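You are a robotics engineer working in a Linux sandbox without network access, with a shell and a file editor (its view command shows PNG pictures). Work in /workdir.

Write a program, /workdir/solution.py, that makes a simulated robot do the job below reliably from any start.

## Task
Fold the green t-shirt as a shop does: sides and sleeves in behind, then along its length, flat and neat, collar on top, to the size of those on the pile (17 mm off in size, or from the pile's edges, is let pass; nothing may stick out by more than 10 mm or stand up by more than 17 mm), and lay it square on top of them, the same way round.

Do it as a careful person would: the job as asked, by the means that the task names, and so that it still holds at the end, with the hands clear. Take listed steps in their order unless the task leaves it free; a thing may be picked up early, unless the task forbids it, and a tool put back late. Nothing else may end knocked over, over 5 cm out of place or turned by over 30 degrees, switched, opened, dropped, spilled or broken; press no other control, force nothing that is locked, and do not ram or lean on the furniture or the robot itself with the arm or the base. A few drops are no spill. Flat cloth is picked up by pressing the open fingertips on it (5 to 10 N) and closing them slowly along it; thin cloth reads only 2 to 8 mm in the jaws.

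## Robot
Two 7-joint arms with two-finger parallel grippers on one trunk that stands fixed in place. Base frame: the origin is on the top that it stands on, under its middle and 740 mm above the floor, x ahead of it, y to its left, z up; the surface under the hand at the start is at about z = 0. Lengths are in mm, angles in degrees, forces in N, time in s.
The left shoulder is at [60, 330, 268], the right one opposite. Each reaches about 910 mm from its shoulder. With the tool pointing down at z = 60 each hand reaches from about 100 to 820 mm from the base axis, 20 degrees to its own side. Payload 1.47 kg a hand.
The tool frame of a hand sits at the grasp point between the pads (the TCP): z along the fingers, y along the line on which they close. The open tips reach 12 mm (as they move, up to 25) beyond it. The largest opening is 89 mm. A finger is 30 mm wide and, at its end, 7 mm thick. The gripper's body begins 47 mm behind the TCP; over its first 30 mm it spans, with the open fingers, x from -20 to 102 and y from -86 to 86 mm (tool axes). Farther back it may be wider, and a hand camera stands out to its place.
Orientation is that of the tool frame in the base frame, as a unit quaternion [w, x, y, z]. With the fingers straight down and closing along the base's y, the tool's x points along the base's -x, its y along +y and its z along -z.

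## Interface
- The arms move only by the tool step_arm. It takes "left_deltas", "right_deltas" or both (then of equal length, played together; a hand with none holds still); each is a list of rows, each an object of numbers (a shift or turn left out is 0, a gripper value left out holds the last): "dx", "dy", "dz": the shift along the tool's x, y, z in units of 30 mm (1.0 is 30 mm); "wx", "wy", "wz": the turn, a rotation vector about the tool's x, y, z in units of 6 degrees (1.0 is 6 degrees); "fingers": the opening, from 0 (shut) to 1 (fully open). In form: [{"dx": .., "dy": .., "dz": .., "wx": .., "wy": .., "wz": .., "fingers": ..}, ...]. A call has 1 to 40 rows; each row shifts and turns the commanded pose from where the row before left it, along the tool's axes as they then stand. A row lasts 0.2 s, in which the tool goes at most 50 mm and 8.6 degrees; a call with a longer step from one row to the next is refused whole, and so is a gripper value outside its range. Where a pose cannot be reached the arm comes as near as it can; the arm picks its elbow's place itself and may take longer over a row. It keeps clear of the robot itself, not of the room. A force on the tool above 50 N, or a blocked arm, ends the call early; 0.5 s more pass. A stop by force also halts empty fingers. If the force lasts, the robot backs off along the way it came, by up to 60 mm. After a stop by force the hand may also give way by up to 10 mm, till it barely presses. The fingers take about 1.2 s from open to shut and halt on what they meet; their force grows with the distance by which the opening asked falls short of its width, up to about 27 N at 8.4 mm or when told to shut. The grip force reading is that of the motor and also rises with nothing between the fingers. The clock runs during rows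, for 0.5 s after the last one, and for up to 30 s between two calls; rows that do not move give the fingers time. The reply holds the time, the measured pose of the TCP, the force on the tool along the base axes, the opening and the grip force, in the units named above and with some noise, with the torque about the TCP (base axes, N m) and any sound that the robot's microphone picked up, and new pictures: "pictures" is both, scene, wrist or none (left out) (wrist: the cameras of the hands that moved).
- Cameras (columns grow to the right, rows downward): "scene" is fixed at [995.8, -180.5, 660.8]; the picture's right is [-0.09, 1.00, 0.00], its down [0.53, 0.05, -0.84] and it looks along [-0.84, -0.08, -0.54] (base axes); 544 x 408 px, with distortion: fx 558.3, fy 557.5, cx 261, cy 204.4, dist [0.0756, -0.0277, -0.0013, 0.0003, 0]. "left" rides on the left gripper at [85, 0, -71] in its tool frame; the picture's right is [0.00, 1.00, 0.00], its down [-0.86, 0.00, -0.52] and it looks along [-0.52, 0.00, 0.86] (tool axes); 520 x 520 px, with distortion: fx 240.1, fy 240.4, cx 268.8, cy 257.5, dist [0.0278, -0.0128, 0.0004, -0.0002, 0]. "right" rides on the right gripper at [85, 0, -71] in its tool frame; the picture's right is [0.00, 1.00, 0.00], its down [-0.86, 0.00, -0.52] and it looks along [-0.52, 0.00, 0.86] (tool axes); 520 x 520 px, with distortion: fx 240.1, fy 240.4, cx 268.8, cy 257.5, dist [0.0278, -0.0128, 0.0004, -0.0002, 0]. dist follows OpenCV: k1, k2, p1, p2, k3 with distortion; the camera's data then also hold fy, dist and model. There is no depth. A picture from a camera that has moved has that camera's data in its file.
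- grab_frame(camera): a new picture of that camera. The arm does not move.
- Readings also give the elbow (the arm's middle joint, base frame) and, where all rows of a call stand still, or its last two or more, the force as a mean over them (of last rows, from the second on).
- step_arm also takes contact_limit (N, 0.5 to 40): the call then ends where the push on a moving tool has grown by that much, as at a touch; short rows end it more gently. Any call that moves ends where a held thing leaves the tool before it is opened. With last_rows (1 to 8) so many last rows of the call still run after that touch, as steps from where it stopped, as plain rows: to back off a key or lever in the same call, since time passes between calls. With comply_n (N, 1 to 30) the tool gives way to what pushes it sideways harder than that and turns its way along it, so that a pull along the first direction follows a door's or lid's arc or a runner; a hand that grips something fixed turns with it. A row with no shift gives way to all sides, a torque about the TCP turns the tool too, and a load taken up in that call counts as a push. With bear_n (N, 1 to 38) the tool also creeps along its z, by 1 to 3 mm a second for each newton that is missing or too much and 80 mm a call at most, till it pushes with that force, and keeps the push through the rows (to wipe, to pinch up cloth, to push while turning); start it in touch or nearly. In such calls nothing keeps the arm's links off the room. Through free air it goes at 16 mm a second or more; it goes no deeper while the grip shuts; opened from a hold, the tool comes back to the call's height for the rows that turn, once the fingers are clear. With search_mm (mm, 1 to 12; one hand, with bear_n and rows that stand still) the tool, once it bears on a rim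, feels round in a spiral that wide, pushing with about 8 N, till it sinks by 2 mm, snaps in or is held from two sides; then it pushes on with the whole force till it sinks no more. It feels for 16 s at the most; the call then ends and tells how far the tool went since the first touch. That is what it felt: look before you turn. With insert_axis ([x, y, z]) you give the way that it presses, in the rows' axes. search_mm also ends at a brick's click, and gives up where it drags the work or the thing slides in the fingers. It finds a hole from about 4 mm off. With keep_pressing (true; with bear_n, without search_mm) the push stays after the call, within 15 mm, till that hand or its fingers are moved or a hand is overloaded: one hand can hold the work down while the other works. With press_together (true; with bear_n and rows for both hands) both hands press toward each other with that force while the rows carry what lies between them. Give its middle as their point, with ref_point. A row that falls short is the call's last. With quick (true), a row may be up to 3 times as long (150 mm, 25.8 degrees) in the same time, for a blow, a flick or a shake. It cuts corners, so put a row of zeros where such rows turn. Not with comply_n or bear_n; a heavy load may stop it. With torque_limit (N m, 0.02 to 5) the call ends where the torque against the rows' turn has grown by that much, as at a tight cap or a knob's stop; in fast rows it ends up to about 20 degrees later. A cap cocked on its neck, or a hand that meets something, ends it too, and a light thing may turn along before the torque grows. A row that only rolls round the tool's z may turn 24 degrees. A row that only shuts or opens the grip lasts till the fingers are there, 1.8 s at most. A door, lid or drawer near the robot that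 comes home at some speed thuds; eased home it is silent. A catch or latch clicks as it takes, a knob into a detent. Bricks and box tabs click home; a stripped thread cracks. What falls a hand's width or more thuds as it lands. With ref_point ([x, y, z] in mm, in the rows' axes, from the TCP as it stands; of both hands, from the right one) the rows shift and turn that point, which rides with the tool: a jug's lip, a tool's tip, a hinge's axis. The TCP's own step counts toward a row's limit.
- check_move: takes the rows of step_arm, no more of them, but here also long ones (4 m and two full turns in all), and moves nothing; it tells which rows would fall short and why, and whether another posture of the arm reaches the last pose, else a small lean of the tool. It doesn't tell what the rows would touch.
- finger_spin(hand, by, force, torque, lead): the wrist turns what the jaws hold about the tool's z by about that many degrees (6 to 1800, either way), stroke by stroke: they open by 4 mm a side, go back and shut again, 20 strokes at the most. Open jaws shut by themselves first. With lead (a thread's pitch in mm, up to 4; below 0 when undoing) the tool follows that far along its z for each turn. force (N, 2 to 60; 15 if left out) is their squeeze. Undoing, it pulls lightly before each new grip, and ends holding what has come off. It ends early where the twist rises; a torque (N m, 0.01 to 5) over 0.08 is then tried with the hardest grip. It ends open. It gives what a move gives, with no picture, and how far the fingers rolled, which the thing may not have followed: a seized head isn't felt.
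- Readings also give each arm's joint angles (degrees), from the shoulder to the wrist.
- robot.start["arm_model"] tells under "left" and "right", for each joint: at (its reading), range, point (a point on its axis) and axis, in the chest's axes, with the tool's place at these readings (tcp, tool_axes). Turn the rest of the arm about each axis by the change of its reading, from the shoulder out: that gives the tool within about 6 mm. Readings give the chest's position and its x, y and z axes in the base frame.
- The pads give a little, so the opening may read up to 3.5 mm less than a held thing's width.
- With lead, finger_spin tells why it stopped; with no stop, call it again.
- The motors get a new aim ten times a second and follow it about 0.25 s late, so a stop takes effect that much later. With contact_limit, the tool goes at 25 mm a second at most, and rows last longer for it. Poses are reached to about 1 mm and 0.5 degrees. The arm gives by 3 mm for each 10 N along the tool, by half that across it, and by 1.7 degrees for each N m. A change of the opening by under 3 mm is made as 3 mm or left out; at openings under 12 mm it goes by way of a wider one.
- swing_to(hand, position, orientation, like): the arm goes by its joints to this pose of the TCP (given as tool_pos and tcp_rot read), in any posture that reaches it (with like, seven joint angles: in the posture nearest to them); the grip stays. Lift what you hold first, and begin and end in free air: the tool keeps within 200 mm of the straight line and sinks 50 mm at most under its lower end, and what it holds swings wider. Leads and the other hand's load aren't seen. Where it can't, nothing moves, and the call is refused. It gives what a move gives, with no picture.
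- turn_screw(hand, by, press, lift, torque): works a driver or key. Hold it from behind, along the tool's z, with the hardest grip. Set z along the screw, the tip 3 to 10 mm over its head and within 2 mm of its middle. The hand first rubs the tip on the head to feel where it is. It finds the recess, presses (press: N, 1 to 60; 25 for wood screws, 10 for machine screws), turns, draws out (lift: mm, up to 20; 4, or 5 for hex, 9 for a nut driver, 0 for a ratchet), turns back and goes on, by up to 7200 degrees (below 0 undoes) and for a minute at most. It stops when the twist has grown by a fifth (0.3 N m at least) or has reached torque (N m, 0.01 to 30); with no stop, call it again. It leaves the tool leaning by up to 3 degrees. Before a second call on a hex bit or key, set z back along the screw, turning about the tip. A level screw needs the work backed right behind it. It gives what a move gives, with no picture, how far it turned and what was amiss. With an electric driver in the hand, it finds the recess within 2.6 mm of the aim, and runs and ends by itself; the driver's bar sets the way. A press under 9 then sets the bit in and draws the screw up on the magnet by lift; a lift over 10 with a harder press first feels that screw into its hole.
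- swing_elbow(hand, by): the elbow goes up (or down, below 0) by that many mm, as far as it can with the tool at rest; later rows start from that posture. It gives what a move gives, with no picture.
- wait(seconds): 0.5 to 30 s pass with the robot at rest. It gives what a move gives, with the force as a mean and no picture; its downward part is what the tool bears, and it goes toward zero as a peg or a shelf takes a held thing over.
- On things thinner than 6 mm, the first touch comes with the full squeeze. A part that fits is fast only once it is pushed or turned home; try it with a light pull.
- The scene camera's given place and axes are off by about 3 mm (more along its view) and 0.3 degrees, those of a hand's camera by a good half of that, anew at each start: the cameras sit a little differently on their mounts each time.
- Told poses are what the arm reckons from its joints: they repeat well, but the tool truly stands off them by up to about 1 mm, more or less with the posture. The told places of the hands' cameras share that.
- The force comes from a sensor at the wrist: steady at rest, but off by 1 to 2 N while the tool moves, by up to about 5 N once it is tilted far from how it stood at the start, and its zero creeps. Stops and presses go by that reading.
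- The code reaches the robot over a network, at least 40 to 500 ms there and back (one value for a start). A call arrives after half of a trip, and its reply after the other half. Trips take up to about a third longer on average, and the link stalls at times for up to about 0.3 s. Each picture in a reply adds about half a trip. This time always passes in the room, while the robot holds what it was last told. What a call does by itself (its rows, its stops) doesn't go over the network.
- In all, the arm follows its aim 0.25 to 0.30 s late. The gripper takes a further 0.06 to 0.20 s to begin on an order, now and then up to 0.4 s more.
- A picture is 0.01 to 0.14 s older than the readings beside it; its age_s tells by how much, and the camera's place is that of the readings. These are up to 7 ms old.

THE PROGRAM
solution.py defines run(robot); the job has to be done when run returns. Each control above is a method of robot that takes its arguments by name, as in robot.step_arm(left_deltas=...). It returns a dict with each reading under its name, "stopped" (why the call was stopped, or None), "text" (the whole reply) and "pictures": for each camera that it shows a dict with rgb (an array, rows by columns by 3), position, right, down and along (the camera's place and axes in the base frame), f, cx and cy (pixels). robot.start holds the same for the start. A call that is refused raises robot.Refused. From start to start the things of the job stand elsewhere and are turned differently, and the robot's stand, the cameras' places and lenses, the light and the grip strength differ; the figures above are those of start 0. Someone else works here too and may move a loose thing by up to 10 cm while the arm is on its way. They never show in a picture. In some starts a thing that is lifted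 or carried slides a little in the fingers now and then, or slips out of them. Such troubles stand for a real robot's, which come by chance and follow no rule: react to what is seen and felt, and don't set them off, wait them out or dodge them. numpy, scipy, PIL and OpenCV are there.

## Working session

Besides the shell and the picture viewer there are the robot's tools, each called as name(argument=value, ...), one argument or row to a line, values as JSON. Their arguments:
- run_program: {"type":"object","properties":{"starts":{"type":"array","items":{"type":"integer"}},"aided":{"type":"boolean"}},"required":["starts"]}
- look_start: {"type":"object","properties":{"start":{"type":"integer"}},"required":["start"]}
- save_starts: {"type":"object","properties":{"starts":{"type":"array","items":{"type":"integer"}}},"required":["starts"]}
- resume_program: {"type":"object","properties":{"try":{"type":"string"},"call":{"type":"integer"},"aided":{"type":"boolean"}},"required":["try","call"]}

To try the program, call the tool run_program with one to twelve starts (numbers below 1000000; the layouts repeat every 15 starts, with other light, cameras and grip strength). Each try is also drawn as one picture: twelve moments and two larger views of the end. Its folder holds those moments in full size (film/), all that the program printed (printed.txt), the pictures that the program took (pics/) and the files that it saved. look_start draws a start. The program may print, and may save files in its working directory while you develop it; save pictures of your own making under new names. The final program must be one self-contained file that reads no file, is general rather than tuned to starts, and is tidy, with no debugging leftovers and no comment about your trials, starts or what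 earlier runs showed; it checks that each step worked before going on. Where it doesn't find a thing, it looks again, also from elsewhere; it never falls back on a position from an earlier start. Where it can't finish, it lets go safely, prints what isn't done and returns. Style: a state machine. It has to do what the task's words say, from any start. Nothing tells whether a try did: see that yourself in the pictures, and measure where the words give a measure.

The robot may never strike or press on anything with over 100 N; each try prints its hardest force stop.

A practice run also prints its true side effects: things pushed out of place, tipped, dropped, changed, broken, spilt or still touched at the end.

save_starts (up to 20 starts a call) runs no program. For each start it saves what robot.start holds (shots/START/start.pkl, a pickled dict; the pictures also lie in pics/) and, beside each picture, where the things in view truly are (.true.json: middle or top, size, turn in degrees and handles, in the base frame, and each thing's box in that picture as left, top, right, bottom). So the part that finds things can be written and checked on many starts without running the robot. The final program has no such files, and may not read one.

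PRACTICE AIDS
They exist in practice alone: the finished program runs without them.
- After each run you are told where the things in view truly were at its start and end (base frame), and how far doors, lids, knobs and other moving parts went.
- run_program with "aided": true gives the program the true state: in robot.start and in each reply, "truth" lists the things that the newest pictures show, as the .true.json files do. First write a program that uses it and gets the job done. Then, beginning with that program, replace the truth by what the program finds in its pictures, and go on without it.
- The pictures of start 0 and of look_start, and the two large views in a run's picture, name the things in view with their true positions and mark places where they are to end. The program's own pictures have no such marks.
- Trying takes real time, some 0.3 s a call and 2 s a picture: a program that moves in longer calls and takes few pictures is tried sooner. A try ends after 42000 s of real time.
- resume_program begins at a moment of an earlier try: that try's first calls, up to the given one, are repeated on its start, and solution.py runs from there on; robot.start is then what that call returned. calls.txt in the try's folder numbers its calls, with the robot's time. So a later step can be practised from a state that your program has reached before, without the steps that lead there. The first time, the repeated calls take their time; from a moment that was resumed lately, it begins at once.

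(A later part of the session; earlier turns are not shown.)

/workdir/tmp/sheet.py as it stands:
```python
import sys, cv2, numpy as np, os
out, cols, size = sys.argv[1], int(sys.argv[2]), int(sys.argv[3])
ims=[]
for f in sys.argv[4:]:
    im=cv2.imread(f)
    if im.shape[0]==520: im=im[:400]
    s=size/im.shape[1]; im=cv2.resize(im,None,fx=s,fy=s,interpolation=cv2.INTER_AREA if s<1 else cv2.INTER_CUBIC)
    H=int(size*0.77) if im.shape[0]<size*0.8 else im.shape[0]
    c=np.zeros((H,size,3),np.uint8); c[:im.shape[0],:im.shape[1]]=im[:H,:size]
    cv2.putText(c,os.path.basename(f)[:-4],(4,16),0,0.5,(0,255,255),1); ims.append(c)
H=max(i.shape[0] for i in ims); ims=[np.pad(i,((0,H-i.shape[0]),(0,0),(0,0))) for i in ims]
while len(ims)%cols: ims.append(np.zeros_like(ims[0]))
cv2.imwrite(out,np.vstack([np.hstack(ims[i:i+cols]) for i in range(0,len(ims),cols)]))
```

run_program(
  starts=[4,64,169,199,154,94],
  aided=true,
)

```text
start 4: the program ran to its end; ended at 111 s after 37 calls; force stops 0; side effects: none; picture: runs/006_start4/film.png
truly, at the start (base frame, mm): green t-shirt middle [271.0, -152.0, 2.0], its own corners (two of the hem, then the upper outer ends) [[193.0, 122.0, 2.0], [-14.0, -138.0, 2.0], [203.0, -421.0, 3.0], [517.0, -26.0, 3.0]], the middle of its top edge [429.0, -279.0, 2.0], 100% lying open; folded blue t-shirt middle [689.0, -433.0, 31.0], turned 150.0 degrees
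truly, at the end (base frame, mm): green t-shirt middle [608.0, -440.0, 46.0], its own corners (two of the hem, then the upper outer ends) [[731.0, -410.0, 43.0], [690.0, -385.0, 43.0], [563.0, -415.0, 37.0], [484.0, -429.0, 19.0]], the middle of its top edge [558.0, -395.0, 2.0], 29% lying open; folded yellow t-shirt middle [680.0, -443.0, 10.0], turned 147.0 degrees; folded blue t-shirt middle [689.0, -433.0, 31.0], turned 150.0 degrees
, [137, -42, 3]], top_z: 23, own_corners: [[210, 48, 2], [169, -10, 2], [481, -164, 5], [422, -215, 1]], lies_open: 0.54, neck: [528, -236, 2]}
[91.6 | 678s] lifted 4
     l [219.5, 138.2, 199.4, -38.5, -0.3, -0.0] F[-0.1, 0.0, 0.1] gap 43.6 grip 0.1 q[-81, 60, 143, 153, -31, 82, 44]
     r [317.7, -69.9, 297.3, 51.4, -0.3, 0.3] F[-0.3, -0.4, 0.0] gap 4.4 grip 4.6 q[30, -23, 12, 123, 5, 79, -11]
     {centre: [368, -115, 98], corners: [[414, -273, 14], [536, -134, 8], [289, -30, 193], [229, -94, 211]], top_z: 315, own_corners: [[236, -70, 238], [233, -104, 206], [438, -130, 5], [377, -185, 1]], lies_open: 0.29, neck: [485, -206, 2]}
  LOC lifted 4 own [[83, -52, 238], [102, -80, 206], [278, 27, 5], [265, -53, 1]] neck [362, -3, 2] cor [[348, -99, 14], [357, 85, 8], [99, 12, 193], [92, -75, 211]] top 315.0 0.29
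[97.2 | 722s] over pile
     l [219.5, 138.2, 199.4, -38.5, -0.3, -0.0] F[-0.1, 0.0, 0.2] gap 43.6 grip 0.0 q[-81, 60, 143, 153, -32, 82, 44]
     r [613.7, -563.3, 302.0, -30.0, -0.2, -0.2] F[0.4, -0.4, -0.6] gap 4.4 grip 3.9 q[-10, 28, -20, 64, 9, 89, 2]
     {centre: [571, -483, 112], corners: [[676, -503, 203], [609, -334, 11], [477, -437, 21], [534, -552, 211]], top_z: 319, own_corners: [[607, -509, 212], [525, -545, 208], [562, -416, 38], [482, -427, 17]], lies_open: 0.21, neck: [559, -395, 2]}
[101.8 | 763s] laid 4
     l [219.5, 138.2, 199.4, -38.5, -0.3, -0.0] F[0.0, 0.0, 0.1] gap 43.6 grip 0.0 q[-81, 60, 143, 153, -32, 82, 44]
     r [740.7, -343.0, 56.3, -30.0, -7.4, -13.0] F[-0.3, 0.1, 0.2] gap 4.4 grip 3.9 q[9, 68, -16, 36, 2, 85, 31]
     {centre: [609, -439, 46], corners: [[789, -419, 43], [769, -354, 59], [489, -420, 18], [503, -500, 34]], top_z: 84, own_corners: [[731, -410, 43], [690, -385, 43], [564, -415, 36], [484, -429, 21]], lies_open: 0.29, neck: [558, -395, 2]}
  LOC end own [[73, 24, 43], [71, -23, 43], [161, -118, 37], [213, -179, 19]] neck [146, -132, 2] cor [[51, 79, 43], [2, 22, 55], [202, -179, 17], [267, -127, 30]] top 83.0 0.29
[110.6 | 783s] end
     l [219.6, 138.2, 199.4, -38.5, -0.3, -0.0] F[-0.1, -0.1, 0.2] gap 43.6 grip 0.1 q[-81, 60, 143, 153, -32, 82, 44]
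     r [572.5, -634.0, 53.9, 59.8, 12.3, 21.3] F[-0.2, -0.8, 0.3] gap 88.8 grip 0.0 q[-27, 39, -16, 90, 39, 63, -122]
     {centre: [608, -440, 46], corners: [[789, -419, 43], [764, -348, 55], [489, -420, 17], [502, -502, 30]], top_z: 83, own_corners: [[731, -410, 43], [690, -385, 43], [563, -415, 37], [484, -429, 19]], lies_open: 0.29, neck: [558, -395, 2]}

start 64: the program ran to its end; ended at 108 s after 37 calls; force stops 0; side effects: none; picture: runs/006_start64/film.png
truly, at the start (base frame, mm): green t-shirt middle [271.0, -152.0, 2.0], its own corners (two of the hem, then the upper outer ends) [[193.0, 122.0, 2.0], [-14.0, -138.0, 2.0], [203.0, -421.0, 3.0], [517.0, -26.0, 3.0]], the middle of its top edge [429.0, -279.0, 2.0], 100% lying open; folded blue t-shirt middle [689.0, -433.0, 31.0], turned 150.0 degrees; folded yellow t-shirt middle [680.0, -443.0, 10.0], turned 147.0 degrees
truly, at the end (base frame, mm): green t-shirt middle [705.0, -424.0, 60.0], its own corners (two of the hem, then the upper outer ends) [[693.0, -509.0, 50.0], [643.0, -506.0, 43.0], [663.0, -463.0, 66.0], [676.0, -441.0, 67.0]], the middle of its top edge [650.0, -492.0, 56.0], 25% lying open; folded yellow t-shirt middle [680.0, -443.0, 10.0], turned 147.0 degrees; folded blue t-shirt middle [689.0, -433.0, 31.0], turned 150.0 degrees
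-191, 8], [434, -187, 5]], lies_open: 0.29, neck: [503, -214, 2]}
   OFF right [ 0.1 -0.2 -4.   0.  -0.4 -0.3] []
[89.7 | 969s] lifted 4
     l [218.4, 138.5, 199.5, -38.4, -0.0, -0.5] F[0.1, -0.4, 0.1] gap 34.1 grip 0.1 q[160, 77, -134, 151, 45, 98, -37]
     r [466.4, -187.4, 296.0, 51.4, -0.4, -0.3] F[-0.2, -0.3, -0.5] gap 4.0 grip 27.8 q[7, -9, 11, 112, 2, 78, -34]
     {centre: [472, -191, 212], corners: [[560, -158, 130], [489, -100, 289], [376, -196, 270], [465, -300, 134]], top_z: 309, own_corners: [[471, -181, 113], [453, -215, 90], [507, -213, 164], [486, -221, 191]], lies_open: 0.13, neck: [518, -235, 127]}
  LOC lifted 4 own [[336, 7, 113], [343, -30, 90], [384, 5, 164], [372, -14, 191]] neck [406, -5, 127] cor [[391, 81, 130], [299, 82, 289], [271, -63, 270], [405, -88, 134]] top 309.0 0.13
[94.5 | 1009s] over pile
     l [218.4, 138.5, 199.5, -38.4, -0.0, -0.5] F[0.2, -0.4, 0.0] gap 34.1 grip 0.2 q[160, 77, -134, 151, 45, 98, -37]
     r [613.3, -562.4, 300.5, -30.0, -0.1, 0.1] F[-0.1, 0.3, -0.1] gap 4.0 grip 27.6 q[-16, 27, -10, 65, 5, 88, 5]
     {centre: [613, -572, 209], corners: [[656, -660, 135], [703, -568, 281], [587, -483, 258], [512, -612, 136]], top_z: 311, own_corners: [[635, -579, 110], [622, -548, 74], [596, -595, 157], [589, -578, 188]], lies_open: 0.13, neck: [576, -619, 128]}
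[99.2 | 1055s] laid 4
     l [218.4, 138.5, 199.5, -38.4, -0.0, -0.5] F[0.0, -0.2, 0.0] gap 34.1 grip 0.0 q[160, 77, -134, 151, 45, 98, -37]
     r [741.2, -344.6, 58.2, -29.9, 0.3, -0.3] F[-0.2, -0.1, 1.4] gap 4.0 grip 27.9 q[2, 52, -5, 64, 4, 64, 27]
     {centre: [706, -422, 60], corners: [[746, -539, 58], [831, -376, 53], [680, -329, 51], [597, -482, 52]], top_z: 99, own_corners: [[691, -508, 53], [643, -506, 44], [663, -462, 68], [677, -438, 67]], lies_open: 0.24, neck: [652, -487, 58]}
  LOC end own [[177, 41, 50], [200, -3, 43], [152, -7, 66], [127, -7, 67]] neck [184, -4, 56] cor [[178, 105, 53], [-5, 95, 53], [28, -60, 50], [205, -58, 50]] top 95.0 0.25
[108.3 | 1091s] end
     l [218.5, 138.4, 199.5, -38.4, -0.0, -0.5] F[0.1, -0.4, 0.1] gap 34.1 grip 0.0 q[160, 77, -134, 151, 45, 98, -37]
     r [574.7, -632.8, 52.4, 60.3, 12.7, 21.7] F[0.1, -0.1, -0.6] gap 88.8 grip 0.0 q[-31, 38, -10, 91, 36, 62, -121]
     {centre: [705, -424, 60], corners: [[748, -541, 53], [832, -377, 53], [679, -329, 50], [593, -483, 50]], top_z: 95, own_corners: [[693, -509, 50], [643, -506, 43], [663, -463, 66], [676, -441, 67]], lies_open: 0.25, neck: [650, -492, 56]}

start 169: the program ran to its end; ended at 151 s after 50 calls; force stops 0; side effects: none; picture: runs/006_start169/film.png
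truly, at the start (base frame, mm): green t-shirt middle [271.0, -152.0, 2.0], its own corners (two of the hem, then the upper outer ends) [[193.0, 122.0, 2.0], [-14.0, -138.0, 2.0], [203.0, -421.0, 3.0], [517.0, -26.0, 3.0]], the middle of its top edge [429.0, -279.0, 2.0], 100% lying open; folded blue t-shirt middle [689.0, -433.0, 31.0], turned 150.0 degrees; folded yellow t-shirt middle [680.0, -443.0, 10.0], turned 147.0 degrees
truly, at the end (base frame, mm): green t-shirt middle [616.0, -438.0, 48.0], its own corners (two of the hem, then the upper outer ends) [[767.0, -344.0, 32.0], [665.0, -436.0, 44.0], [519.0, -394.0, 21.0], [548.0, -394.0, 29.0]], the middle of its top edge [550.0, -376.0, 2.0], 32% lying open; folded yellow t-shirt middle [680.0, -443.0, 10.0], turned 147.0 degrees; folded blue t-shirt middle [689.0, -433.0, 31.0], turned 150.0 degrees
]], top_z: 80, own_corners: [[410, -120, 1], [350, -191, 2], [428, -191, 1], [419, -170, 1]], lies_open: 0.27, neck: [526, -250, 2]}
[130.9 | 1030s] lifted 4
     l [220.0, 137.8, 200.2, -38.9, -0.1, -0.2] F[0.3, 0.1, 0.3] gap 44.1 grip 0.0 q[120, -76, -46, 150, -44, 97, 60]
     r [490.7, -206.2, 296.5, 51.4, -0.4, 0.1] F[-0.2, -0.2, 0.4] gap 4.4 grip 28.0 q[0, -6, 15, 108, 2, 78, -37]
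     {centre: [474, -213, 97], corners: [[457, -327, 15], [568, -162, 10], [514, -113, 18], [393, -289, 13]], top_z: 318, own_corners: [[501, -192, 292], [484, -154, 182], [428, -190, 1], [416, -172, 1]], lies_open: 0.18, neck: [526, -250, 2]}
  LOC lifted 4 own [[366, 17, 292], [329, 37, 182], [308, -26, 1], [287, -19, 1]] neck [422, -11, 2] cor [[416, -115, 15], [400, 83, 10], [327, 87, 18], [342, -125, 13]] top 318.0 0.18
[136.1 | 1064s] over pile
     l [220.0, 137.8, 200.1, -38.9, -0.1, -0.2] F[0.4, 0.0, 0.3] gap 44.1 grip 0.1 q[120, -76, -46, 151, -44, 97, 60]
     r [614.8, -562.9, 300.8, -29.7, 0.2, -0.2] F[-0.1, 0.2, 0.5] gap 4.0 grip 27.6 q[-19, 27, -6, 65, 3, 88, 6]
     {centre: [576, -486, 113], corners: [[672, -580, 321], [624, -342, 31], [480, -417, 7], [520, -556, 96]], top_z: 323, own_corners: [[632, -572, 294], [644, -486, 188], [523, -398, 28], [535, -399, 36]], lies_open: 0.23, neck: [550, -376, 2]}
[141.1 | 1112s] laid 4
     l [220.0, 137.9, 200.1, -38.9, -0.1, -0.2] F[0.1, 0.3, 0.3] gap 44.1 grip 0.1 q[119, -76, -46, 151, -44, 97, 60]
     r [740.9, -343.3, 58.2, -30.1, -3.6, -6.4] F[-0.1, -0.2, 0.5] gap 4.0 grip 28.6 q[3, 57, -4, 53, -3, 73, 32]
     {centre: [617, -436, 49], corners: [[750, -458, 44], [806, -359, 52], [482, -417, 14], [494, -496, 13]], top_z: 103, own_corners: [[758, -353, 51], [665, -435, 43], [519, -393, 21], [546, -395, 31]], lies_open: 0.3, neck: [550, -376, 2]}
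  LOC end own [[-2, 23, 32], [128, -19, 44], [165, -166, 21], [150, -141, 29]] neck [134, -148, 2] cor [[105, 66, 55], [-8, 71, 48], [203, -187, 14], [266, -138, 12]] top 102.0 0.32
[150.2 | 1134s] end
     l [220.1, 137.7, 200.2, -38.9, -0.1, -0.2] F[0.1, 0.2, 0.3] gap 44.1 grip 0.0 q[119, -76, -46, 151, -44, 97, 60]
     r [575.0, -632.6, 52.5, 60.0, 12.5, 21.6] F[0.2, 0.1, 0.7] gap 88.3 grip 0.0 q[-36, 38, -5, 91, 32, 60, -118]
     {centre: [616, -438, 48], corners: [[751, -459, 55], [812, -363, 48], [482, -417, 14], [493, -496, 12]], top_z: 102, own_corners: [[767, -344, 32], [665, -436, 44], [519, -394, 21], [548, -394, 29]], lies_open: 0.32, neck: [550, -376, 2]}

start 199: the program ran to its end; ended at 85 s after 27 calls; force stops 0; side effects: none; picture: runs/006_start199/film.png
truly, at the start (base frame, mm): green t-shirt middle [271.0, -152.0, 2.0], its own corners (two of the hem, then the upper outer ends) [[193.0, 122.0, 2.0], [-14.0, -138.0, 2.0], [203.0, -421.0, 3.0], [517.0, -26.0, 3.0]], the middle of its top edge [429.0, -279.0, 2.0], 100% lying open; folded blue t-shirt middle [689.0, -433.0, 31.0], turned 150.0 degrees; folded yellow t-shirt middle [680.0, -443.0, 10.0], turned 147.0 degrees
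truly, at the end (base frame, mm): green t-shirt middle [678.0, -437.0, 61.0], its own corners (two of the hem, then the upper outer ends) [[719.0, -519.0, 43.0], [608.0, -464.0, 43.0], [600.0, -501.0, 43.0], [698.0, -563.0, 29.0]], the middle of its top edge [654.0, -512.0, 43.0], 27% lying open; folded yellow t-shirt middle [680.0, -443.0, 10.0], turned 147.0 degrees; folded blue t-shirt middle [689.0, -433.0, 31.0], turned 150.0 degrees
 42, 2], [193, -22, 2], [488, -169, 6], [428, -213, 1]], lies_open: 0.52, neck: [531, -236, 2]}
   OFF right [-2.  -0.7 -3.5 -0.1 -0.3  0. ] []
[66.6 | 843s] lifted 4
     l [218.1, 138.8, 199.9, -38.6, 0.1, -0.4] F[-0.1, 0.2, -0.3] gap 34.0 grip 0.1 q[99, -60, -37, 153, -32, 82, 44]
     r [468.8, -191.5, 296.5, 51.3, -0.3, 0.0] F[0.3, -0.2, -0.7] gap 4.4 grip 3.9 q[-5, -10, 21, 111, 4, 78, -36]
     {centre: [469, -193, 174], corners: [[458, -306, 103], [564, -184, 107], [463, -79, 112], [381, -216, 124]], top_z: 308, own_corners: [[474, -112, 76], [403, -188, 66], [441, -213, 60], [496, -156, 64]], lies_open: 0.15, neck: [478, -190, 94]}
  LOC lifted 4 own [[295, 63, 76], [287, -40, 66], [332, -35, 60], [340, 42, 64]] neck [347, 5, 94] cor [[403, -98, 103], [410, 63, 107], [266, 82, 112], [287, -75, 124]] top 308.0 0.15
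[71.7 | 874s] over pile
     l [218.1, 138.8, 199.9, -38.6, 0.1, -0.4] F[0.1, 0.3, -0.5] gap 34.0 grip 0.1 q[99, -60, -37, 153, -32, 82, 44]
     r [615.3, -562.2, 302.2, -29.8, 0.3, -0.2] F[0.0, 0.1, -0.1] gap 4.4 grip 3.7 q[-23, 27, 0, 65, 0, 88, 7]
     {centre: [615, -568, 177], corners: [[665, -654, 93], [721, -548, 113], [574, -484, 125], [531, -601, 97]], top_z: 314, own_corners: [[697, -569, 80], [610, -498, 69], [593, -536, 60], [654, -600, 69]], lies_open: 0.15, neck: [630, -578, 101]}
[76.5 | 915s] laid 4
     l [218.1, 138.8, 199.9, -38.6, 0.1, -0.4] F[0.4, 0.3, -0.6] gap 34.0 grip 0.1 q[99, -60, -37, 153, -32, 82, 44]
     r [740.4, -343.0, 57.3, -30.1, -0.0, -0.1] F[-0.5, -0.3, 0.7] gap 4.4 grip 4.0 q[-4, 52, 5, 64, -5, 64, 31]
     {centre: [678, -436, 61], corners: [[734, -570, 50], [773, -363, 60], [675, -324, 59], [548, -461, 75]], top_z: 97, own_corners: [[719, -519, 43], [608, -464, 44], [600, -501, 43], [698, -564, 30]], lies_open: 0.26, neck: [654, -512, 43]}
  LOC end own [[173, 68, 43], [181, -54, 43], [217, -43, 43], [222, 72, 29]] neck [199, 9, 43] cor [[210, 108, 47], [4, 30, 51], [27, -66, 59], [209, -108, 72]] top 97.0 0.27
[85.0 | 945s] end
     l [218.1, 138.8, 199.8, -38.6, 0.1, -0.4] F[0.0, 0.4, -0.9] gap 34.0 grip 0.1 q[99, -60, -37, 153, -32, 82, 44]
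     r [573.8, -631.8, 52.3, 60.0, 12.6, 21.6] F[-0.3, 0.6, 0.2] gap 88.8 grip 0.1 q[-39, 38, 0, 92, 29, 59, -117]
     {centre: [678, -437, 61], corners: [[735, -571, 47], [770, -353, 51], [674, -325, 59], [547, -461, 72]], top_z: 97, own_corners: [[719, -519, 43], [608, -464, 43], [600, -501, 43], [698, -563, 29]], lies_open: 0.27, neck: [654, -512, 43]}

start 154: the program ran to its end; ended at 81 s after 27 calls; force stops 0; side effects: none; picture: runs/006_start154/film.png
truly, at the start (base frame, mm): green t-shirt middle [271.0, -152.0, 2.0], its own corners (two of the hem, then the upper outer ends) [[193.0, 122.0, 2.0], [-14.0, -138.0, 2.0], [203.0, -421.0, 3.0], [517.0, -26.0, 3.0]], the middle of its top edge [429.0, -279.0, 2.0], 100% lying open; folded blue t-shirt middle [689.0, -433.0, 31.0], turned 150.0 degrees; folded yellow t-shirt middle [680.0, -443.0, 10.0], turned 147.0 degrees
truly, at the end (base frame, mm): green t-shirt middle [699.0, -432.0, 61.0], its own corners (two of the hem, then the upper outer ends) [[690.0, -490.0, 48.0], [666.0, -450.0, 43.0], [656.0, -502.0, 43.0], [726.0, -566.0, 23.0]], the middle of its top edge [662.0, -498.0, 56.0], 25% lying open; folded yellow t-shirt middle [680.0, -443.0, 10.0], turned 147.0 degrees; folded blue t-shirt middle [689.0, -433.0, 31.0], turned 150.0 degrees
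, [471, -153, 6], [414, -201, 1]], lies_open: 0.45, neck: [514, -228, 2]}
   OFF right [-1.4 -1.3 -3.8 -0.3 -0.3  0.1] []
[64.4 | 742s] lifted 4
     l [219.9, 138.2, 200.3, -38.5, -0.1, -0.1] F[0.0, -0.5, 0.0] gap 69.5 grip 0.1 q[-77, 62, 141, 152, -34, 84, 47]
     r [469.4, -192.1, 296.2, 51.1, -0.3, 0.1] F[0.4, 0.2, -0.5] gap 4.0 grip 25.6 q[-15, -11, 31, 111, 6, 78, -37]
     {centre: [474, -189, 203], corners: [[499, -273, 111], [561, -153, 121], [420, -139, 109], [398, -224, 263]], top_z: 324, own_corners: [[503, -171, 98], [406, -159, 91], [493, -190, 118], [460, -195, 164]], lies_open: 0.12, neck: [491, -217, 108]}
  LOC lifted 4 own [[354, 35, 98], [271, -15, 91], [358, 14, 118], [336, -10, 164]] neck [374, -7, 108] cor [[415, -46, 111], [388, 85, 121], [270, 8, 109], [305, -71, 263]] top 324.0 0.12
[68.8 | 780s] over pile
     l [219.9, 138.2, 200.3, -38.5, -0.1, -0.1] F[0.1, -0.5, -0.1] gap 69.5 grip 0.1 q[-77, 62, 141, 152, -34, 84, 47]
     r [614.5, -562.1, 302.4, -29.8, 0.2, -0.4] F[0.3, 0.3, -0.2] gap 4.0 grip 26.2 q[-32, 27, 14, 65, -7, 88, 11]
     {centre: [616, -571, 197], corners: [[674, -663, 117], [673, -523, 150], [561, -509, 269], [548, -621, 118]], top_z: 329, own_corners: [[654, -542, 83], [635, -503, 93], [616, -561, 98], [674, -621, 100]], lies_open: 0.14, neck: [619, -572, 112]}
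[73.2 | 825s] laid 4
     l [219.9, 138.2, 200.3, -38.5, -0.1, -0.1] F[0.1, -0.6, 0.0] gap 69.5 grip 0.1 q[-77, 62, 141, 152, -34, 84, 47]
     r [740.6, -343.6, 58.5, -30.0, -4.0, -6.4] F[-0.2, -1.2, 1.4] gap 4.0 grip 25.9 q[-4, 58, 11, 53, -16, 74, 37]
     {centre: [700, -431, 60], corners: [[747, -574, 28], [800, -403, 69], [702, -317, 56], [577, -476, 56]], top_z: 95, own_corners: [[690, -490, 50], [666, -450, 43], [656, -502, 44], [727, -566, 24]], lies_open: 0.24, neck: [663, -497, 58]}
  LOC end own [[162, 29, 48], [140, -11, 43], [190, 5, 43], [210, 98, 23]] neck [183, 9, 56] cor [[207, 120, 26], [32, 82, 69], [24, -62, 50], [208, -77, 48]] top 92.0 0.25
[81.0 | 851s] end
     l [219.9, 138.1, 200.3, -38.5, -0.1, -0.1] F[0.2, -0.6, -0.2] gap 69.5 grip 0.1 q[-77, 62, 141, 152, -34, 84, 47]
     r [573.1, -632.3, 50.5, 60.2, 12.4, 21.7] F[0.1, 1.0, -0.5] gap 88.7 grip 0.2 q[-49, 38, 12, 92, 21, 57, -112]
     {centre: [699, -432, 61], corners: [[747, -574, 26], [801, -404, 69], [680, -324, 50], [575, -476, 48]], top_z: 92, own_corners: [[690, -490, 48], [666, -450, 43], [656, -502, 43], [726, -566, 23]], lies_open: 0.25, neck: [662, -498, 56]}

start 94: the program ran to its end; ended at 109 s after 40 calls; force stops 0; side effects: none; picture: runs/006_start94/film.png
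truly, at the start (base frame, mm): green t-shirt middle [271.0, -152.0, 2.0], its own corners (two of the hem, then the upper outer ends) [[193.0, 122.0, 2.0], [-14.0, -138.0, 2.0], [203.0, -421.0, 3.0], [517.0, -26.0, 3.0]], the middle of its top edge [429.0, -279.0, 2.0], 100% lying open; folded blue t-shirt middle [689.0, -433.0, 31.0], turned 150.0 degrees; folded yellow t-shirt middle [680.0, -443.0, 10.0], turned 147.0 degrees
truly, at the end (base frame, mm): green t-shirt middle [682.0, -448.0, 62.0], its own corners (two of the hem, then the upper outer ends) [[733.0, -562.0, 23.0], [616.0, -458.0, 54.0], [611.0, -518.0, 42.0], [682.0, -569.0, 36.0]], the middle of its top edge [628.0, -509.0, 48.0], 25% lying open; folded yellow t-shirt middle [680.0, -443.0, 10.0], turned 147.0 degrees; folded blue t-shirt middle [689.0, -433.0, 31.0], turned 150.0 degrees
 -38.7, 0.2, 0.2] F[0.0, 0.1, -0.1] gap 49.6 grip 0.1 q[102, -62, -38, 153, -33, 84, 47]
     r [470.9, -191.8, 296.2, 51.4, -0.4, -0.0] F[0.1, -0.1, 0.0] gap 3.6 grip 27.4 q[-15, -10, 30, 111, 5, 78, -37]
     {centre: [473, -192, 176], corners: [[486, -312, 118], [562, -164, 88], [486, -87, 90], [382, -243, 144]], top_z: 309, own_corners: [[513, -100, 76], [389, -205, 75], [457, -202, 68], [496, -163, 63]], lies_open: 0.16, neck: [477, -204, 93]}
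  LOC lifted 4 own [[318, 97, 76], [286, -62, 75], [338, -17, 68], [344, 37, 63]] neck [355, -6, 93] cor [[429, -85, 118], [396, 77, 88], [289, 90, 90], [305, -96, 144]] top 309.0 0.16
[96.1 | 947s] over pile
     l [218.3, 137.8, 199.4, -38.7, 0.2, 0.2] F[0.1, 0.2, 0.0] gap 49.6 grip 0.1 q[102, -62, -38, 153, -33, 84, 47]
     r [613.1, -563.0, 300.7, -29.9, 0.3, 0.1] F[-0.3, -0.9, -0.3] gap 3.6 grip 28.3 q[-32, 27, 14, 65, -6, 88, 10]
     {centre: [612, -571, 178], corners: [[634, -661, 92], [707, -573, 104], [550, -492, 152], [541, -621, 121]], top_z: 314, own_corners: [[693, -614, 76], [599, -498, 75], [592, -551, 68], [639, -598, 63]], lies_open: 0.15, neck: [599, -569, 96]}
[100.8 | 990s] laid 4
     l [218.3, 137.8, 199.4, -38.7, 0.2, 0.2] F[0.1, 0.1, -0.1] gap 49.6 grip 0.0 q[102, -62, -38, 153, -33, 84, 47]
     r [740.4, -345.6, 58.2, -30.2, -7.5, -13.0] F[-0.6, -0.5, -0.3] gap 3.6 grip 27.9 q[1, 68, 8, 35, -20, 87, 38]
     {centre: [684, -447, 62], corners: [[743, -561, 31], [771, -363, 59], [600, -366, 46], [567, -492, 57]], top_z: 97, own_corners: [[733, -562, 25], [618, -457, 55], [611, -518, 42], [682, -568, 38]], lies_open: 0.25, neck: [628, -509, 49]}
   OFF right [ 21.8  41.  -80.2  -0.2  -7.6 -13.1] ['right hand out of reach, approached as far as the arm can: row 2 (row 2: the arm is stretched; short by 24.0 mm and 1.0 degrees)']
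  LOC end own [[203, 102, 23], [172, -50, 54], [226, -25, 42], [235, 61, 36]] neck [210, -14, 48] cor [[226, 97, 50], [12, 38, 59], [100, -110, 45], [226, -77, 51]] top 95.0 0.25
[109.1 | 1017s] end
     l [218.3, 137.8, 199.4, -38.7, 0.2, 0.2] F[0.0, 0.0, -0.2] gap 49.6 grip 0.1 q[102, -62, -38, 153, -33, 84, 47]
     r [572.8, -632.2, 51.2, 59.8, 12.7, 21.8] F[0.0, 0.1, 0.2] gap 88.8 grip 0.1 q[-45, 38, 7, 92, 25, 57, -114]
     {centre: [682, -448, 62], corners: [[717, -579, 50], [773, -364, 59], [600, -366, 45], [566, -492, 51]], top_z: 95, own_corners: [[733, -562, 23], [616, -458, 54], [611, -518, 42], [682, -569, 36]], lies_open: 0.25, neck: [628, -509, 48]}
```

```bash
cd /workdir/runs; for d in 005*; do echo "== $d"; grep -E "LOC|OFF|stopped|tilt|Error|\] end" $d/printed.txt | cut -c1-260; done
```

```text
== 005*grep: 005*/printed.txt: No such file or directory
```

```bash
cd /workdir/runs; for d in 006_start{4,64,169,199,154,94}; do echo "== $d"; grep -E "LOC (fold|lifted [23]|pres)|OFF|stopped|tilt|Error" $d/printed.txt | grep -v "\[\]$" | cut -c1-220; done; cd 006_start64/pics; ls *scene.png | tr '\n' ' '; python3 ../../../tmp/sheet.py ../../../tmp/s.png 3 440 $(ls *scene.png | tail -n +3)
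```

```text
== 006_start4
{'tilt': 30, 'two': (62, 12), 't1': (12, 44, 0)}
  LOC fold1 own [[5, 35, 2], [4, -159, 2], [350, -244, 2], [334, -36, 1]] neck [434, 7, 2] cor [[350, -244, 2], [425, 94, 9], [5, 99, 13], [4, -159, 2]] top 19.0 0.8
  LOC lifted 2 own [[3, 34, 2], [4, 80, 127], [353, 82, 44], [335, -44, 1]] neck [433, 99, 87] cor [[355, -31, 2], [450, 108, 141], [3, 109, 36], [3, 34, 2]] top 189.0 0.3
  LOC fold2 own [[4, 22, 2], [6, -48, 2], [348, 26, 5], [334, -49, 1]] neck [430, 1, 2] cor [[422, -95, 15], [423, 89, 9], [3, 90, 8], [3, -94, 9]] top 24.0 0.55
   OFF left [  5.9 -20.2   3.1  -0.1  -4.6   3.8] ['left hand out of reach, approached as far as the arm can: row 6 (row 6: joint 4 at its end (1 is at the shoulder); short by 23.0 mm and 6.0 degrees)']
   stopped: stopped in row 12 (right hand): the arm was blocked (forearm on something outside); the commanded pose is now the measured one
   OFF left [-14.6   5.1   0.3  -4.4   1.8  -0.5] ['stopped in row 12 (right hand): the arm was blocked (forearm on something outside); the commanded pose is now the measured one']
   OFF right [ 7.   2.8  6.3  4.7  0.1 -1.8] ['stopped in row 12 (right hand): the arm was blocked (forearm on something outside); the commanded pose is now the measured one']
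   stopped: stopped in row 1 (right hand): the arm was blocked; the commanded pose is now the measured one
   OFF left [ 31.   62.7 103.8  -4.5   1.8  -0.6] ['stopped in row 1 (right hand): the arm was blocked; the commanded pose is now the measured one']
   OFF right [-38.  -57.4 110.7   4.4   0.4  -2.2] ['stopped in row 1 (right hand): the arm was blocked; the commanded pose is now the measured one']
   OFF left [-19.2  15.4 -16.3   0.1   0.2  -0. ] ['left hand out of reach, approached as far as the arm can: row 16 (row 16: the arm is stretched; short by 9.0 mm and 0.0 degrees)']
   OFF right [-13.6  12.  -11.    0.1  -0.1   0.3] ['left hand out of reach, approached as far as the arm can: row 16 (row 16: the arm is stretched; short by 9.0 mm and 0.0 degrees)']
  LOC lifted 3 own [[4, 22, 2], [6, -48, 2], [348, 26, 5], [334, -49, 1]] neck [430, 1, 2] cor [[422, -95, 15], [423, 89, 9], [3, 90, 8], [3, -94, 9]] top 24.0 0.55
   OFF left [ 33.7 -26.9  37.9  -0.3  -2.9   2. ] ["right hand out of reach, approached as far as the arm can: row 12 (row 12: the arm would meet the robot's body; short by 20.0 mm and 3.0 degrees)"]
   OFF right [ 45.6 -36.6  48.7  -0.1  -5.4   4.2] ["right hand out of reach, approached as far as the arm can: row 12 (row 12: the arm would meet the robot's body; short by 20.0 mm and 3.0 degrees)"]
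   OFF left [ 17.2 -17.2 -64.4   0.1  21.7 -17.5] ["right hand out of reach, approached as far as the arm can: row 1 (row 1: the arm would meet the robot's body; short by 26.0 mm and 3.0 degrees)"]
   OFF right [ 48.2 -33.2 -53.4  -0.1  18.1 -14.5] ["right hand out of reach, approached as far as the arm can: row 1 (row 1: the arm would meet the robot's body; short by 26.0 mm and 3.0 degrees)"]
   stopped: stopped in row 3 (right hand): the arm was blocked (upper arm on something outside); the commanded pose is now the measured one
   OFF left [  48.8 -116.7  -66.     0.2   10.7  -19.5] ['stopped in row 3 (right hand): the arm was blocked (upper arm on something outside); the commanded pose is now the measured one']
   OFF right [ 69.4  37.7 -98.   -0.5  18.4  -4. ] ['stopped in row 3 (right hand): the arm was blocked (upper arm on something outside); the commanded pose is now the measured one']
  LOC fold3 own [[4, 22, 2], [6, -48, 2], [348, 26, 5], [334, -49, 1]] neck [430, 1, 2] cor [[422, -95, 15], [423, 89, 9], [3, 90, 8], [3, -94, 9]] top 24.0 0.55
== 006_start64
{'tilt': 0, 'two': (62, 12), 't1': (25, 34, 0)}
  LOC fold1 own [[0, 41, 2], [2, -162, 3], [349, -244, 2], [330, -31, 1]] neck [431, 9, 2] cor [[349, -244, 2], [419, 95, 15], [1, 97, 7], [2, -162, 3]] top 19.0 0.8
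  LOC lifted 2 own [[0, 41, 2], [3, 83, 127], [352, 80, 47], [330, -38, 1]] neck [429, 109, 87] cor [[351, -25, 2], [449, 109, 140], [0, 109, 5], [0, 38, 13]] top 192.0 0.29
  LOC fold2 own [[0, 40, 2], [6, -42, 2], [351, 25, 5], [331, -43, 1]] neck [429, 0, 2] cor [[425, -85, 17], [418, 88, 16], [0, 95, 4], [3, -97, 9]] top 25.0 0.56
   OFF left [  6.3 -20.2   3.4  -0.1  -4.9   3.6] ['left hand out of reach, approached as far as the arm can: row 6 (row 6: joint 4 at its end (1 is at the shoulder); short by 23.0 mm and 6.0 degrees)']
   stopped: stopped in row 11 (right hand): the arm was blocked (upper arm on something outside); the commanded pose is now the measured one
   OFF left [-56.7  14.2  -5.7 -18.1   6.4  -1.1] ['stopped in row 11 (right hand): the arm was blocked (upper arm on something outside); the commanded pose is now the measured one']
   OFF right [25.8 12.9 23.3 17.6  1.4 -4.9] ['stopped in row 11 (right hand): the arm was blocked (upper arm on something outside); the commanded pose is now the measured one']
   OFF left [-19.8  16.3 -23.4   0.3  -0.4   0.1] ['left hand out of reach, approached as far as the arm can: row 13 (row 13: the arm is stretched; short by 8.0 mm and 0.0 degrees)']
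   OFF right [-14.   11.1 -16.2  -0.3  -0.4  -0.3] ['left hand out of reach, approached as far as the arm can: row 13 (row 13: the arm is stretched; short by 8.0 mm and 0.0 degrees)']
  LOC lifted 3 own [[372, 53, 2], [383, -64, 15], [401, -13, 49], [392, -32, 75]] neck [418, -7, 5] cor [[456, -96, 27], [418, 96, 18], [333, 81, 14], [352, -101, 21]] top 224.0 0.12
   stopped: stopped in row 4 (right hand): the arm was blocked (upper arm on something outside); the commanded pose is now the measured one
   OFF left [ 18.3 -55.2 -14.2  -0.   -2.9  -3.4] ['stopped in row 4 (right hand): the arm was blocked (upper arm on something outside); the commanded pose is now the measured one']
   OFF right [ 12.3  29.4 -32.3  -0.4   2.7   3.9] ['stopped in row 4 (right hand): the arm was blocked (upper arm on something outside); the commanded pose is now the measured one']
   OFF right [-31.3   2.8 -12.9 -13.7  -2.4   2.8] ['left hand out of reach, approached as far as the arm can: row 11 (row 11: joint 1 at its end (1 is at the shoulder); short by 9.0 mm and 6.0 degrees)']
   OFF left [28.9  4.  13.7 18.7 -6.1  3.8] ['left hand out of reach, approached as far as the arm can: row 11 (row 11: joint 1 at its end (1 is at the shoulder); short by 9.0 mm and 6.0 degrees)']
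  LOC fold3 own [[348, 61, 1], [359, -66, 16], [342, -6, 11], [317, -20, 5]] neck [386, 3, 2] cor [[369, -122, 16], [367, 108, 7], [179, 88, 8], [183, -105, 23]] top 41.0 0.31
== 006_start169
{'tilt': 15, 'two': (70, 8), 't1': (8, 44, 25), 'press': 1}
  LOC fold1 own [[4, 40, 2], [2, -158, 6], [348, -243, 2], [334, -35, 1]] neck [433, 7, 2] cor [[348, -243, 2], [423, 95, 9], [4, 98, 16], [2, -158, 6]] top 19.0 0.79
  LOC lifted 2 own [[3, 40, 2], [2, 85, 134], [350, 79, 48], [334, -43, 1]] neck [430, 105, 88] cor [[353, -31, 2], [450, 105, 141], [2, 107, 2], [3, 40, 2]] top 191.0 0.29
  LOC fold2 own [[3, 33, 2], [5, -56, 1], [346, 25, 5], [333, -44, 1]] neck [429, 0, 2] cor [[425, -86, 15], [421, 90, 11], [2, 90, 2], [4, -104, 17]] top 25.0 0.57
   OFF right [  9.4 -18.7 -28.   -0.   -3.3   2.4] ["left hand out of reach, approached as far as the arm can: row 5 (row 5: the arm would meet the robot's body; short by 11.0 mm and 3.0 degrees)"]
   OFF left [  9.4 -29.4   5.1   0.1  -6.8   5.5] ["left hand out of reach, approached as far as the arm can: row 5 (row 5: the arm would meet the robot's body; short by 11.0 mm and 3.0 degrees)"]
   stopped: stopped in row 2 (left hand): the held thing left the tool; the commanded pose is now the measured one
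   OFF left [-0.4  1.6 -5.4 -0.1  0.2  0.1] ['stopped in row 2 (left hand): the held thing left the tool; the commanded pose is now the measured one']
   OFF right [-1.7 -0.7 -3.6  0.2 -0.   0.1] ['stopped in row 2 (left hand): the held thing left the tool; the commanded pose is now the measured one']
   stopped: stopped in row 2 (left hand): the held thing left the tool; the commanded pose is now the measured one
   OFF left [-1.   2.4 -6.9  0.   0.1 -0.2] ['stopped in row 2 (left hand): the held thing left the tool; the commanded pose is now the measured one']
   OFF right [-2.2  0.1 -6.4 -0.3  0.3 -0.4] ['stopped in row 2 (left hand): the held thing left the tool; the commanded pose is now the measured one']
   stopped: stopped in row 2 (right hand): the held thing left the tool; the commanded pose is now the measured one
   OFF right [-2.1 -1.1 -6.8  0.  -0.   0.1] ['stopped in row 2 (right hand): the held thing left the tool; the commanded pose is now the measured one']
   stopped: stopped in row 2 (left hand): the held thing left the tool; the commanded pose is now the measured one
   OFF left [-1.3  1.3 -6.   0.2  0.1  0. ] ['stopped in row 2 (left hand): the held thing left the tool; the commanded pose is now the measured one']
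   OFF right [-3.1 -1.  -8.5  0.  -0.  -0.5] ['stopped in row 2 (left hand): the held thing left the tool; the commanded pose is now the measured one']
   OFF right [  9.8   0.  -16.8   6.8  -1.3   0.9] ["left hand out of reach, approached as far as the arm can: row 12 (row 12: the arm would meet the robot's body; short by 18.0 mm and 7.0 degrees)"]
   OFF left [ 33.8 -12.7  -4.8  14.8  -4.2   3.6] ["left hand out of reach, approached as far as the arm can: row 12 (row 12: the arm would meet the robot's body; short by 18.0 mm and 7.0 degrees)"]
  LOC pressed own [[4, 38, 2], [7, -57, 1], [345, 25, 5], [333, -44, 1]] neck [428, 3, 2] cor [[414, -97, 10], [418, 91, 8], [7, 95, 2], [8, -104, 2]] top 18.0 0.58
   stopped: stopped in row 13 (right hand): the arm was blocked (upper arm on something outside); the commanded pose is now the measured one
   OFF left [-47.5  11.1  -7.  -13.4   4.6  -2.5] ['stopped in row 13 (right hand): the arm was blocked (upper arm on something outside); the commanded pose is now the measured one']
   OFF right [26.3 15.4 19.1 17.4  1.1 -3.8] ['stopped in row 13 (right hand): the arm was blocked (upper arm on something outside); the commanded pose is now the measured one']
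   OFF left [-79.8  64.5 -77.8   0.   -0.1   0.4] ['left hand out of reach, approached as far as the arm can: row 9 (row 9: joint 1 at its end (1 is at the shoulder); short by 16.0 mm and 0.0 degrees)']
   OFF right [-68.7  53.8 -67.4  -0.1  -0.4   0. ] ['left hand out of reach, approached as far as the arm can: row 9 (row 9: joint 1 at its end (1 is at the shoulder); short by 16.0 mm and 0.0 degrees)']
  LOC lifted 3 own [[219, 25, 2], [242, -68, 2], [307, -8, 9], [284, -9, 11]] neck [412, 0, 2] cor [[410, -93, 12], [408, 87, 6], [207, 81, 5], [235, -116, 11]] top 170.0 0.28
   OFF left [ 93.5 -72.9 130.4   0.4 -11.8   9.5] ['left hand out of reach, approached as far as the arm can: row 1 (row 1: joint 1 at its end (1 is at the shoulder); short by 18.0 mm and 0.0 degrees)']
   OFF right [112.5 -90.2 142.5   0.  -12.1   9.4] ['left hand out of reach, approached as far as the arm can: row 1 (row 1: joint 1 at its end (1 is at the shoulder); short by 18.0 mm and 0.0 degrees)']
   stopped: stopped in row 2 (right hand): the arm was blocked (upper arm on something outside); the commanded pose is now the measured one
   OFF left [  53.1 -131.4  -29.1    0.3   -4.7   -5.6] ['stopped in row 2 (right hand): the arm was blocked (upper arm on something outside); the commanded pose is now the measured one']
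   OFF right [ 38.2  74.9 -77.8   0.    4.9   5.8] ['stopped in row 2 (right hand): the arm was blocked (upper arm on something outside); the commanded pose is now the measured one']
  LOC fold3 own [[226, 18, 2], [247, -75, 1], [308, -26, 1], [288, -16, 1]] neck [422, -11, 2] cor [[415, -115, 14], [400, 83, 10], [212, 72, 8], [244, -126, 11]] top 81.0 0.28
== 006_start199
{'tilt': 0, 't7': 34}
  LOC fold1 own [[0, 41, 2], [2, -161, 3], [349, -243, 2], [332, -24, 1]] neck [431, 9, 2] cor [[349, -243, 2], [420, 95, 11], [1, 97, 8], [2, -161, 3]] top 19.0 0.8
  LOC lifted 2 own [[0, 41, 2], [3, 89, 124], [351, 65, 48], [331, -36, 1]] neck [430, 96, 85] cor [[351, -19, 2], [449, 109, 137], [1, 110, 3], [0, 38, 12]] top 191.0 0.29
  LOC fold2 own [[1, 35, 2], [9, -44, 2], [353, 26, 5], [332, -43, 1]] neck [430, 2, 2] cor [[427, -84, 17], [415, 95, 5], [1, 90, 6], [5, -98, 8]] top 25.0 0.57
   OFF left [  5.5 -20.2   2.2   0.   -4.7   3.7] ['left hand out of reach, approached as far as the arm can: row 6 (row 6: joint 4 at its end (1 is at the shoulder); short by 23.0 mm and 6.0 degrees)']
== 006_start154
{'tilt': 15, 't7': 70}
  LOC fold1 own [[2, 40, 2], [0, -158, 3], [346, -244, 2], [329, -32, 1]] neck [432, 7, 2] cor [[346, -244, 2], [422, 94, 10], [2, 98, 17], [0, -158, 3]] top 19.0 0.8
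  LOC lifted 2 own [[2, 36, 2], [1, 86, 123], [350, 80, 44], [331, -41, 1]] neck [431, 106, 89] cor [[352, -30, 2], [448, 111, 142], [0, 107, 168], [2, 36, 2]] top 190.0 0.29
  LOC fold2 own [[2, 25, 2], [2, -48, 1], [347, 30, 5], [331, -42, 1]] neck [429, 0, 2] cor [[420, -96, 17], [421, 88, 11], [0, 90, 10], [1, -101, 9]] top 21.0 0.56
   OFF right [  9.9 -18.8 -28.7  -0.3  -3.2   2.3] ["left hand out of reach, approached as far as the arm can: row 5 (row 5: the arm would meet the robot's body; short by 11.0 mm and 3.0 degrees)"]
   OFF left [  8.8 -29.8   5.3   0.1  -6.6   5.8] ["left hand out of reach, approached as far as the arm can: row 5 (row 5: the arm would meet the robot's body; short by 11.0 mm and 3.0 degrees)"]
== 006_start94
{'tilt': 30, 't7': 50, 'press': 1}
  LOC fold1 own [[1, 37, 2], [1, -161, 3], [348, -244, 2], [336, -37, 5]] neck [432, 6, 2] cor [[348, -244, 2], [421, 94, 10], [2, 99, 14], [1, -161, 3]] top 19.0 0.8
  LOC lifted 2 own [[0, 34, 2], [3, 89, 123], [354, 86, 47], [341, -49, 6]] neck [432, 102, 87] cor [[341, -49, 6], [450, 110, 140], [0, 106, 169], [0, 34, 2]] top 190.0 0.3
   stopped: stopped in row 14 (right hand): the arm was blocked (forearm on something outside); the commanded pose is now the measured one
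   stopped: stopped in row 2 (right hand): the arm was blocked (forearm on something outside); the commanded pose is now the measured one
   OFF left [-25.5 -31.5 -74.5   0.1  18.5  23. ] ['stopped in row 2 (right hand): the arm was blocked (forearm on something outside); the commanded pose is now the measured one']
   OFF right [-23.2 -24.4 -73.    1.7  18.8  23.1] ['stopped in row 2 (right hand): the arm was blocked (forearm on something outside); the commanded pose is now the measured one']
  LOC fold2 own [[1, 23, 2], [8, -36, 1], [351, 34, 5], [340, -51, 2]] neck [430, 2, 2] cor [[421, -90, 24], [421, 91, 11], [0, 88, 11], [3, -95, 2]] top 25.0 0.55
   OFF left [  1.  -13.   -6.    0.2  -1.2   5.1] ['left hand out of reach, approached as far as the arm can: row 8 (row 8: joint 4 at its end (1 is at the shoulder); short by 18.0 mm and 5.0 degrees)']
   stopped: stopped in row 2 (right hand): the held thing left the tool; the commanded pose is now the measured one
   OFF left [-0.3  2.6 -6.5  0.  -0.3  0.3] ['stopped in row 2 (right hand): the held thing left the tool; the commanded pose is now the measured one']
   OFF right [-2.3 -1.3 -3.5  0.   0.2 -0.2] ['stopped in row 2 (right hand): the held thing left the tool; the commanded pose is now the measured one']
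   OFF right [ 19.8   2.1 -33.   13.7  -2.9   2.2] ["left hand out of reach, approached as far as the arm can: row 11 (row 11: the arm would meet the robot's body; short by 4.0 mm and 1.0 degrees)"]
   OFF left [ 35.3 -12.1  -4.   14.9  -4.7   3.6] ["left hand out of reach, approached as far as the arm can: row 11 (row 11: the arm would meet the robot's body; short by 4.0 mm and 1.0 degrees)"]
  LOC pressed own [[3, 23, 2], [8, -41, 1], [351, 36, 5], [341, -49, 3]] neck [429, 6, 2] cor [[417, -101, 6], [419, 94, 7], [3, 90, 9], [6, -97, 2]] top 17.0 0.56
   OFF right [ 21.8  41.  -80.2  -0.2  -7.6 -13.1] ['right hand out of reach, approached as far as the arm can: row 2 (row 2: the arm is stretched; short by 24.0 mm and 1.0 degrees)']
000_scene.png 016_scene.png 020_scene.png 021_scene.png 028_scene.png 034_scene.png 041_scene.png 043_scene.png 044_scene.png 047_scene.png 
```

View /workdir/tmp/s.png

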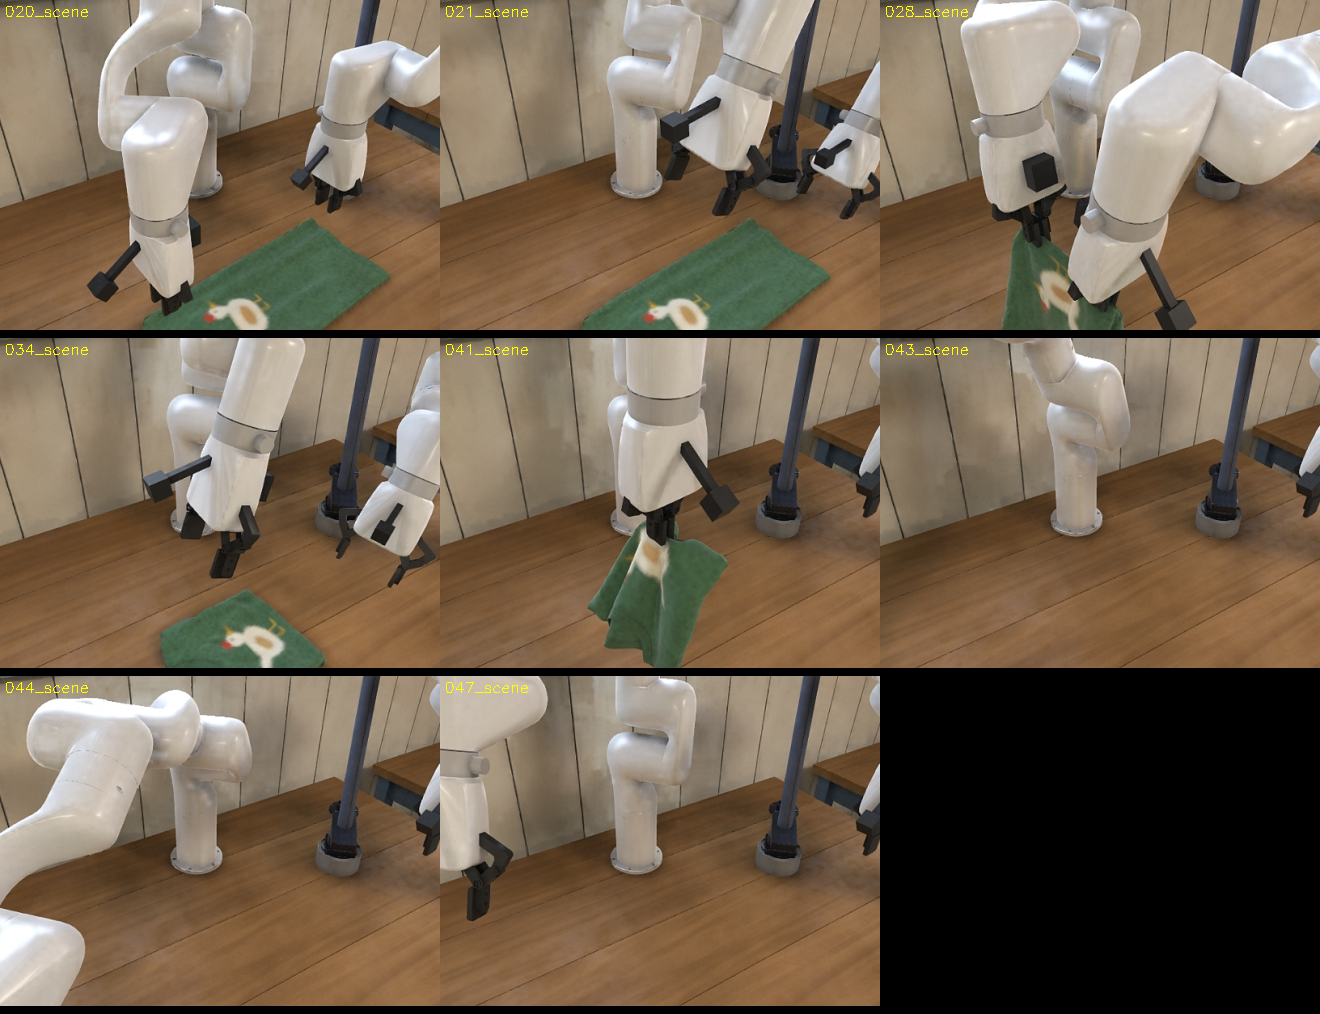

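```bash
cd /workdir/runs; f=""; for s in 64 199 154 94; do f="$f $(ls 006_start$s/pics/*right.png | tail -n 2 | head -1)"; done;  for s in 64 199; do f="$f $(ls 006_start$s/pics/*left.png | tail -n 1)"; done; f="$f $(ls 006_start64/pics/034_right.png 006_start64/pics/021_right.png 006_start64/pics/021_left.png)"; python3 ../tmp/sheet.py ../tmp/s.png 3 440 $f; grep -A2 "pinched" 006_start64/printed.txt | grep -o "gap [0-9.]* grip [0-9.]*" | tr '\n' ';'
```

```text
gap 4.4 grip 8.0;gap 3.6 grip 27.4;gap 4.0 grip 28.0;gap 4.0 grip 8.8;gap 5.6 grip 20.9;gap 6.4 grip 20.3;gap 34.1 grip 0.2;gap 4.4 grip 28.2;
```

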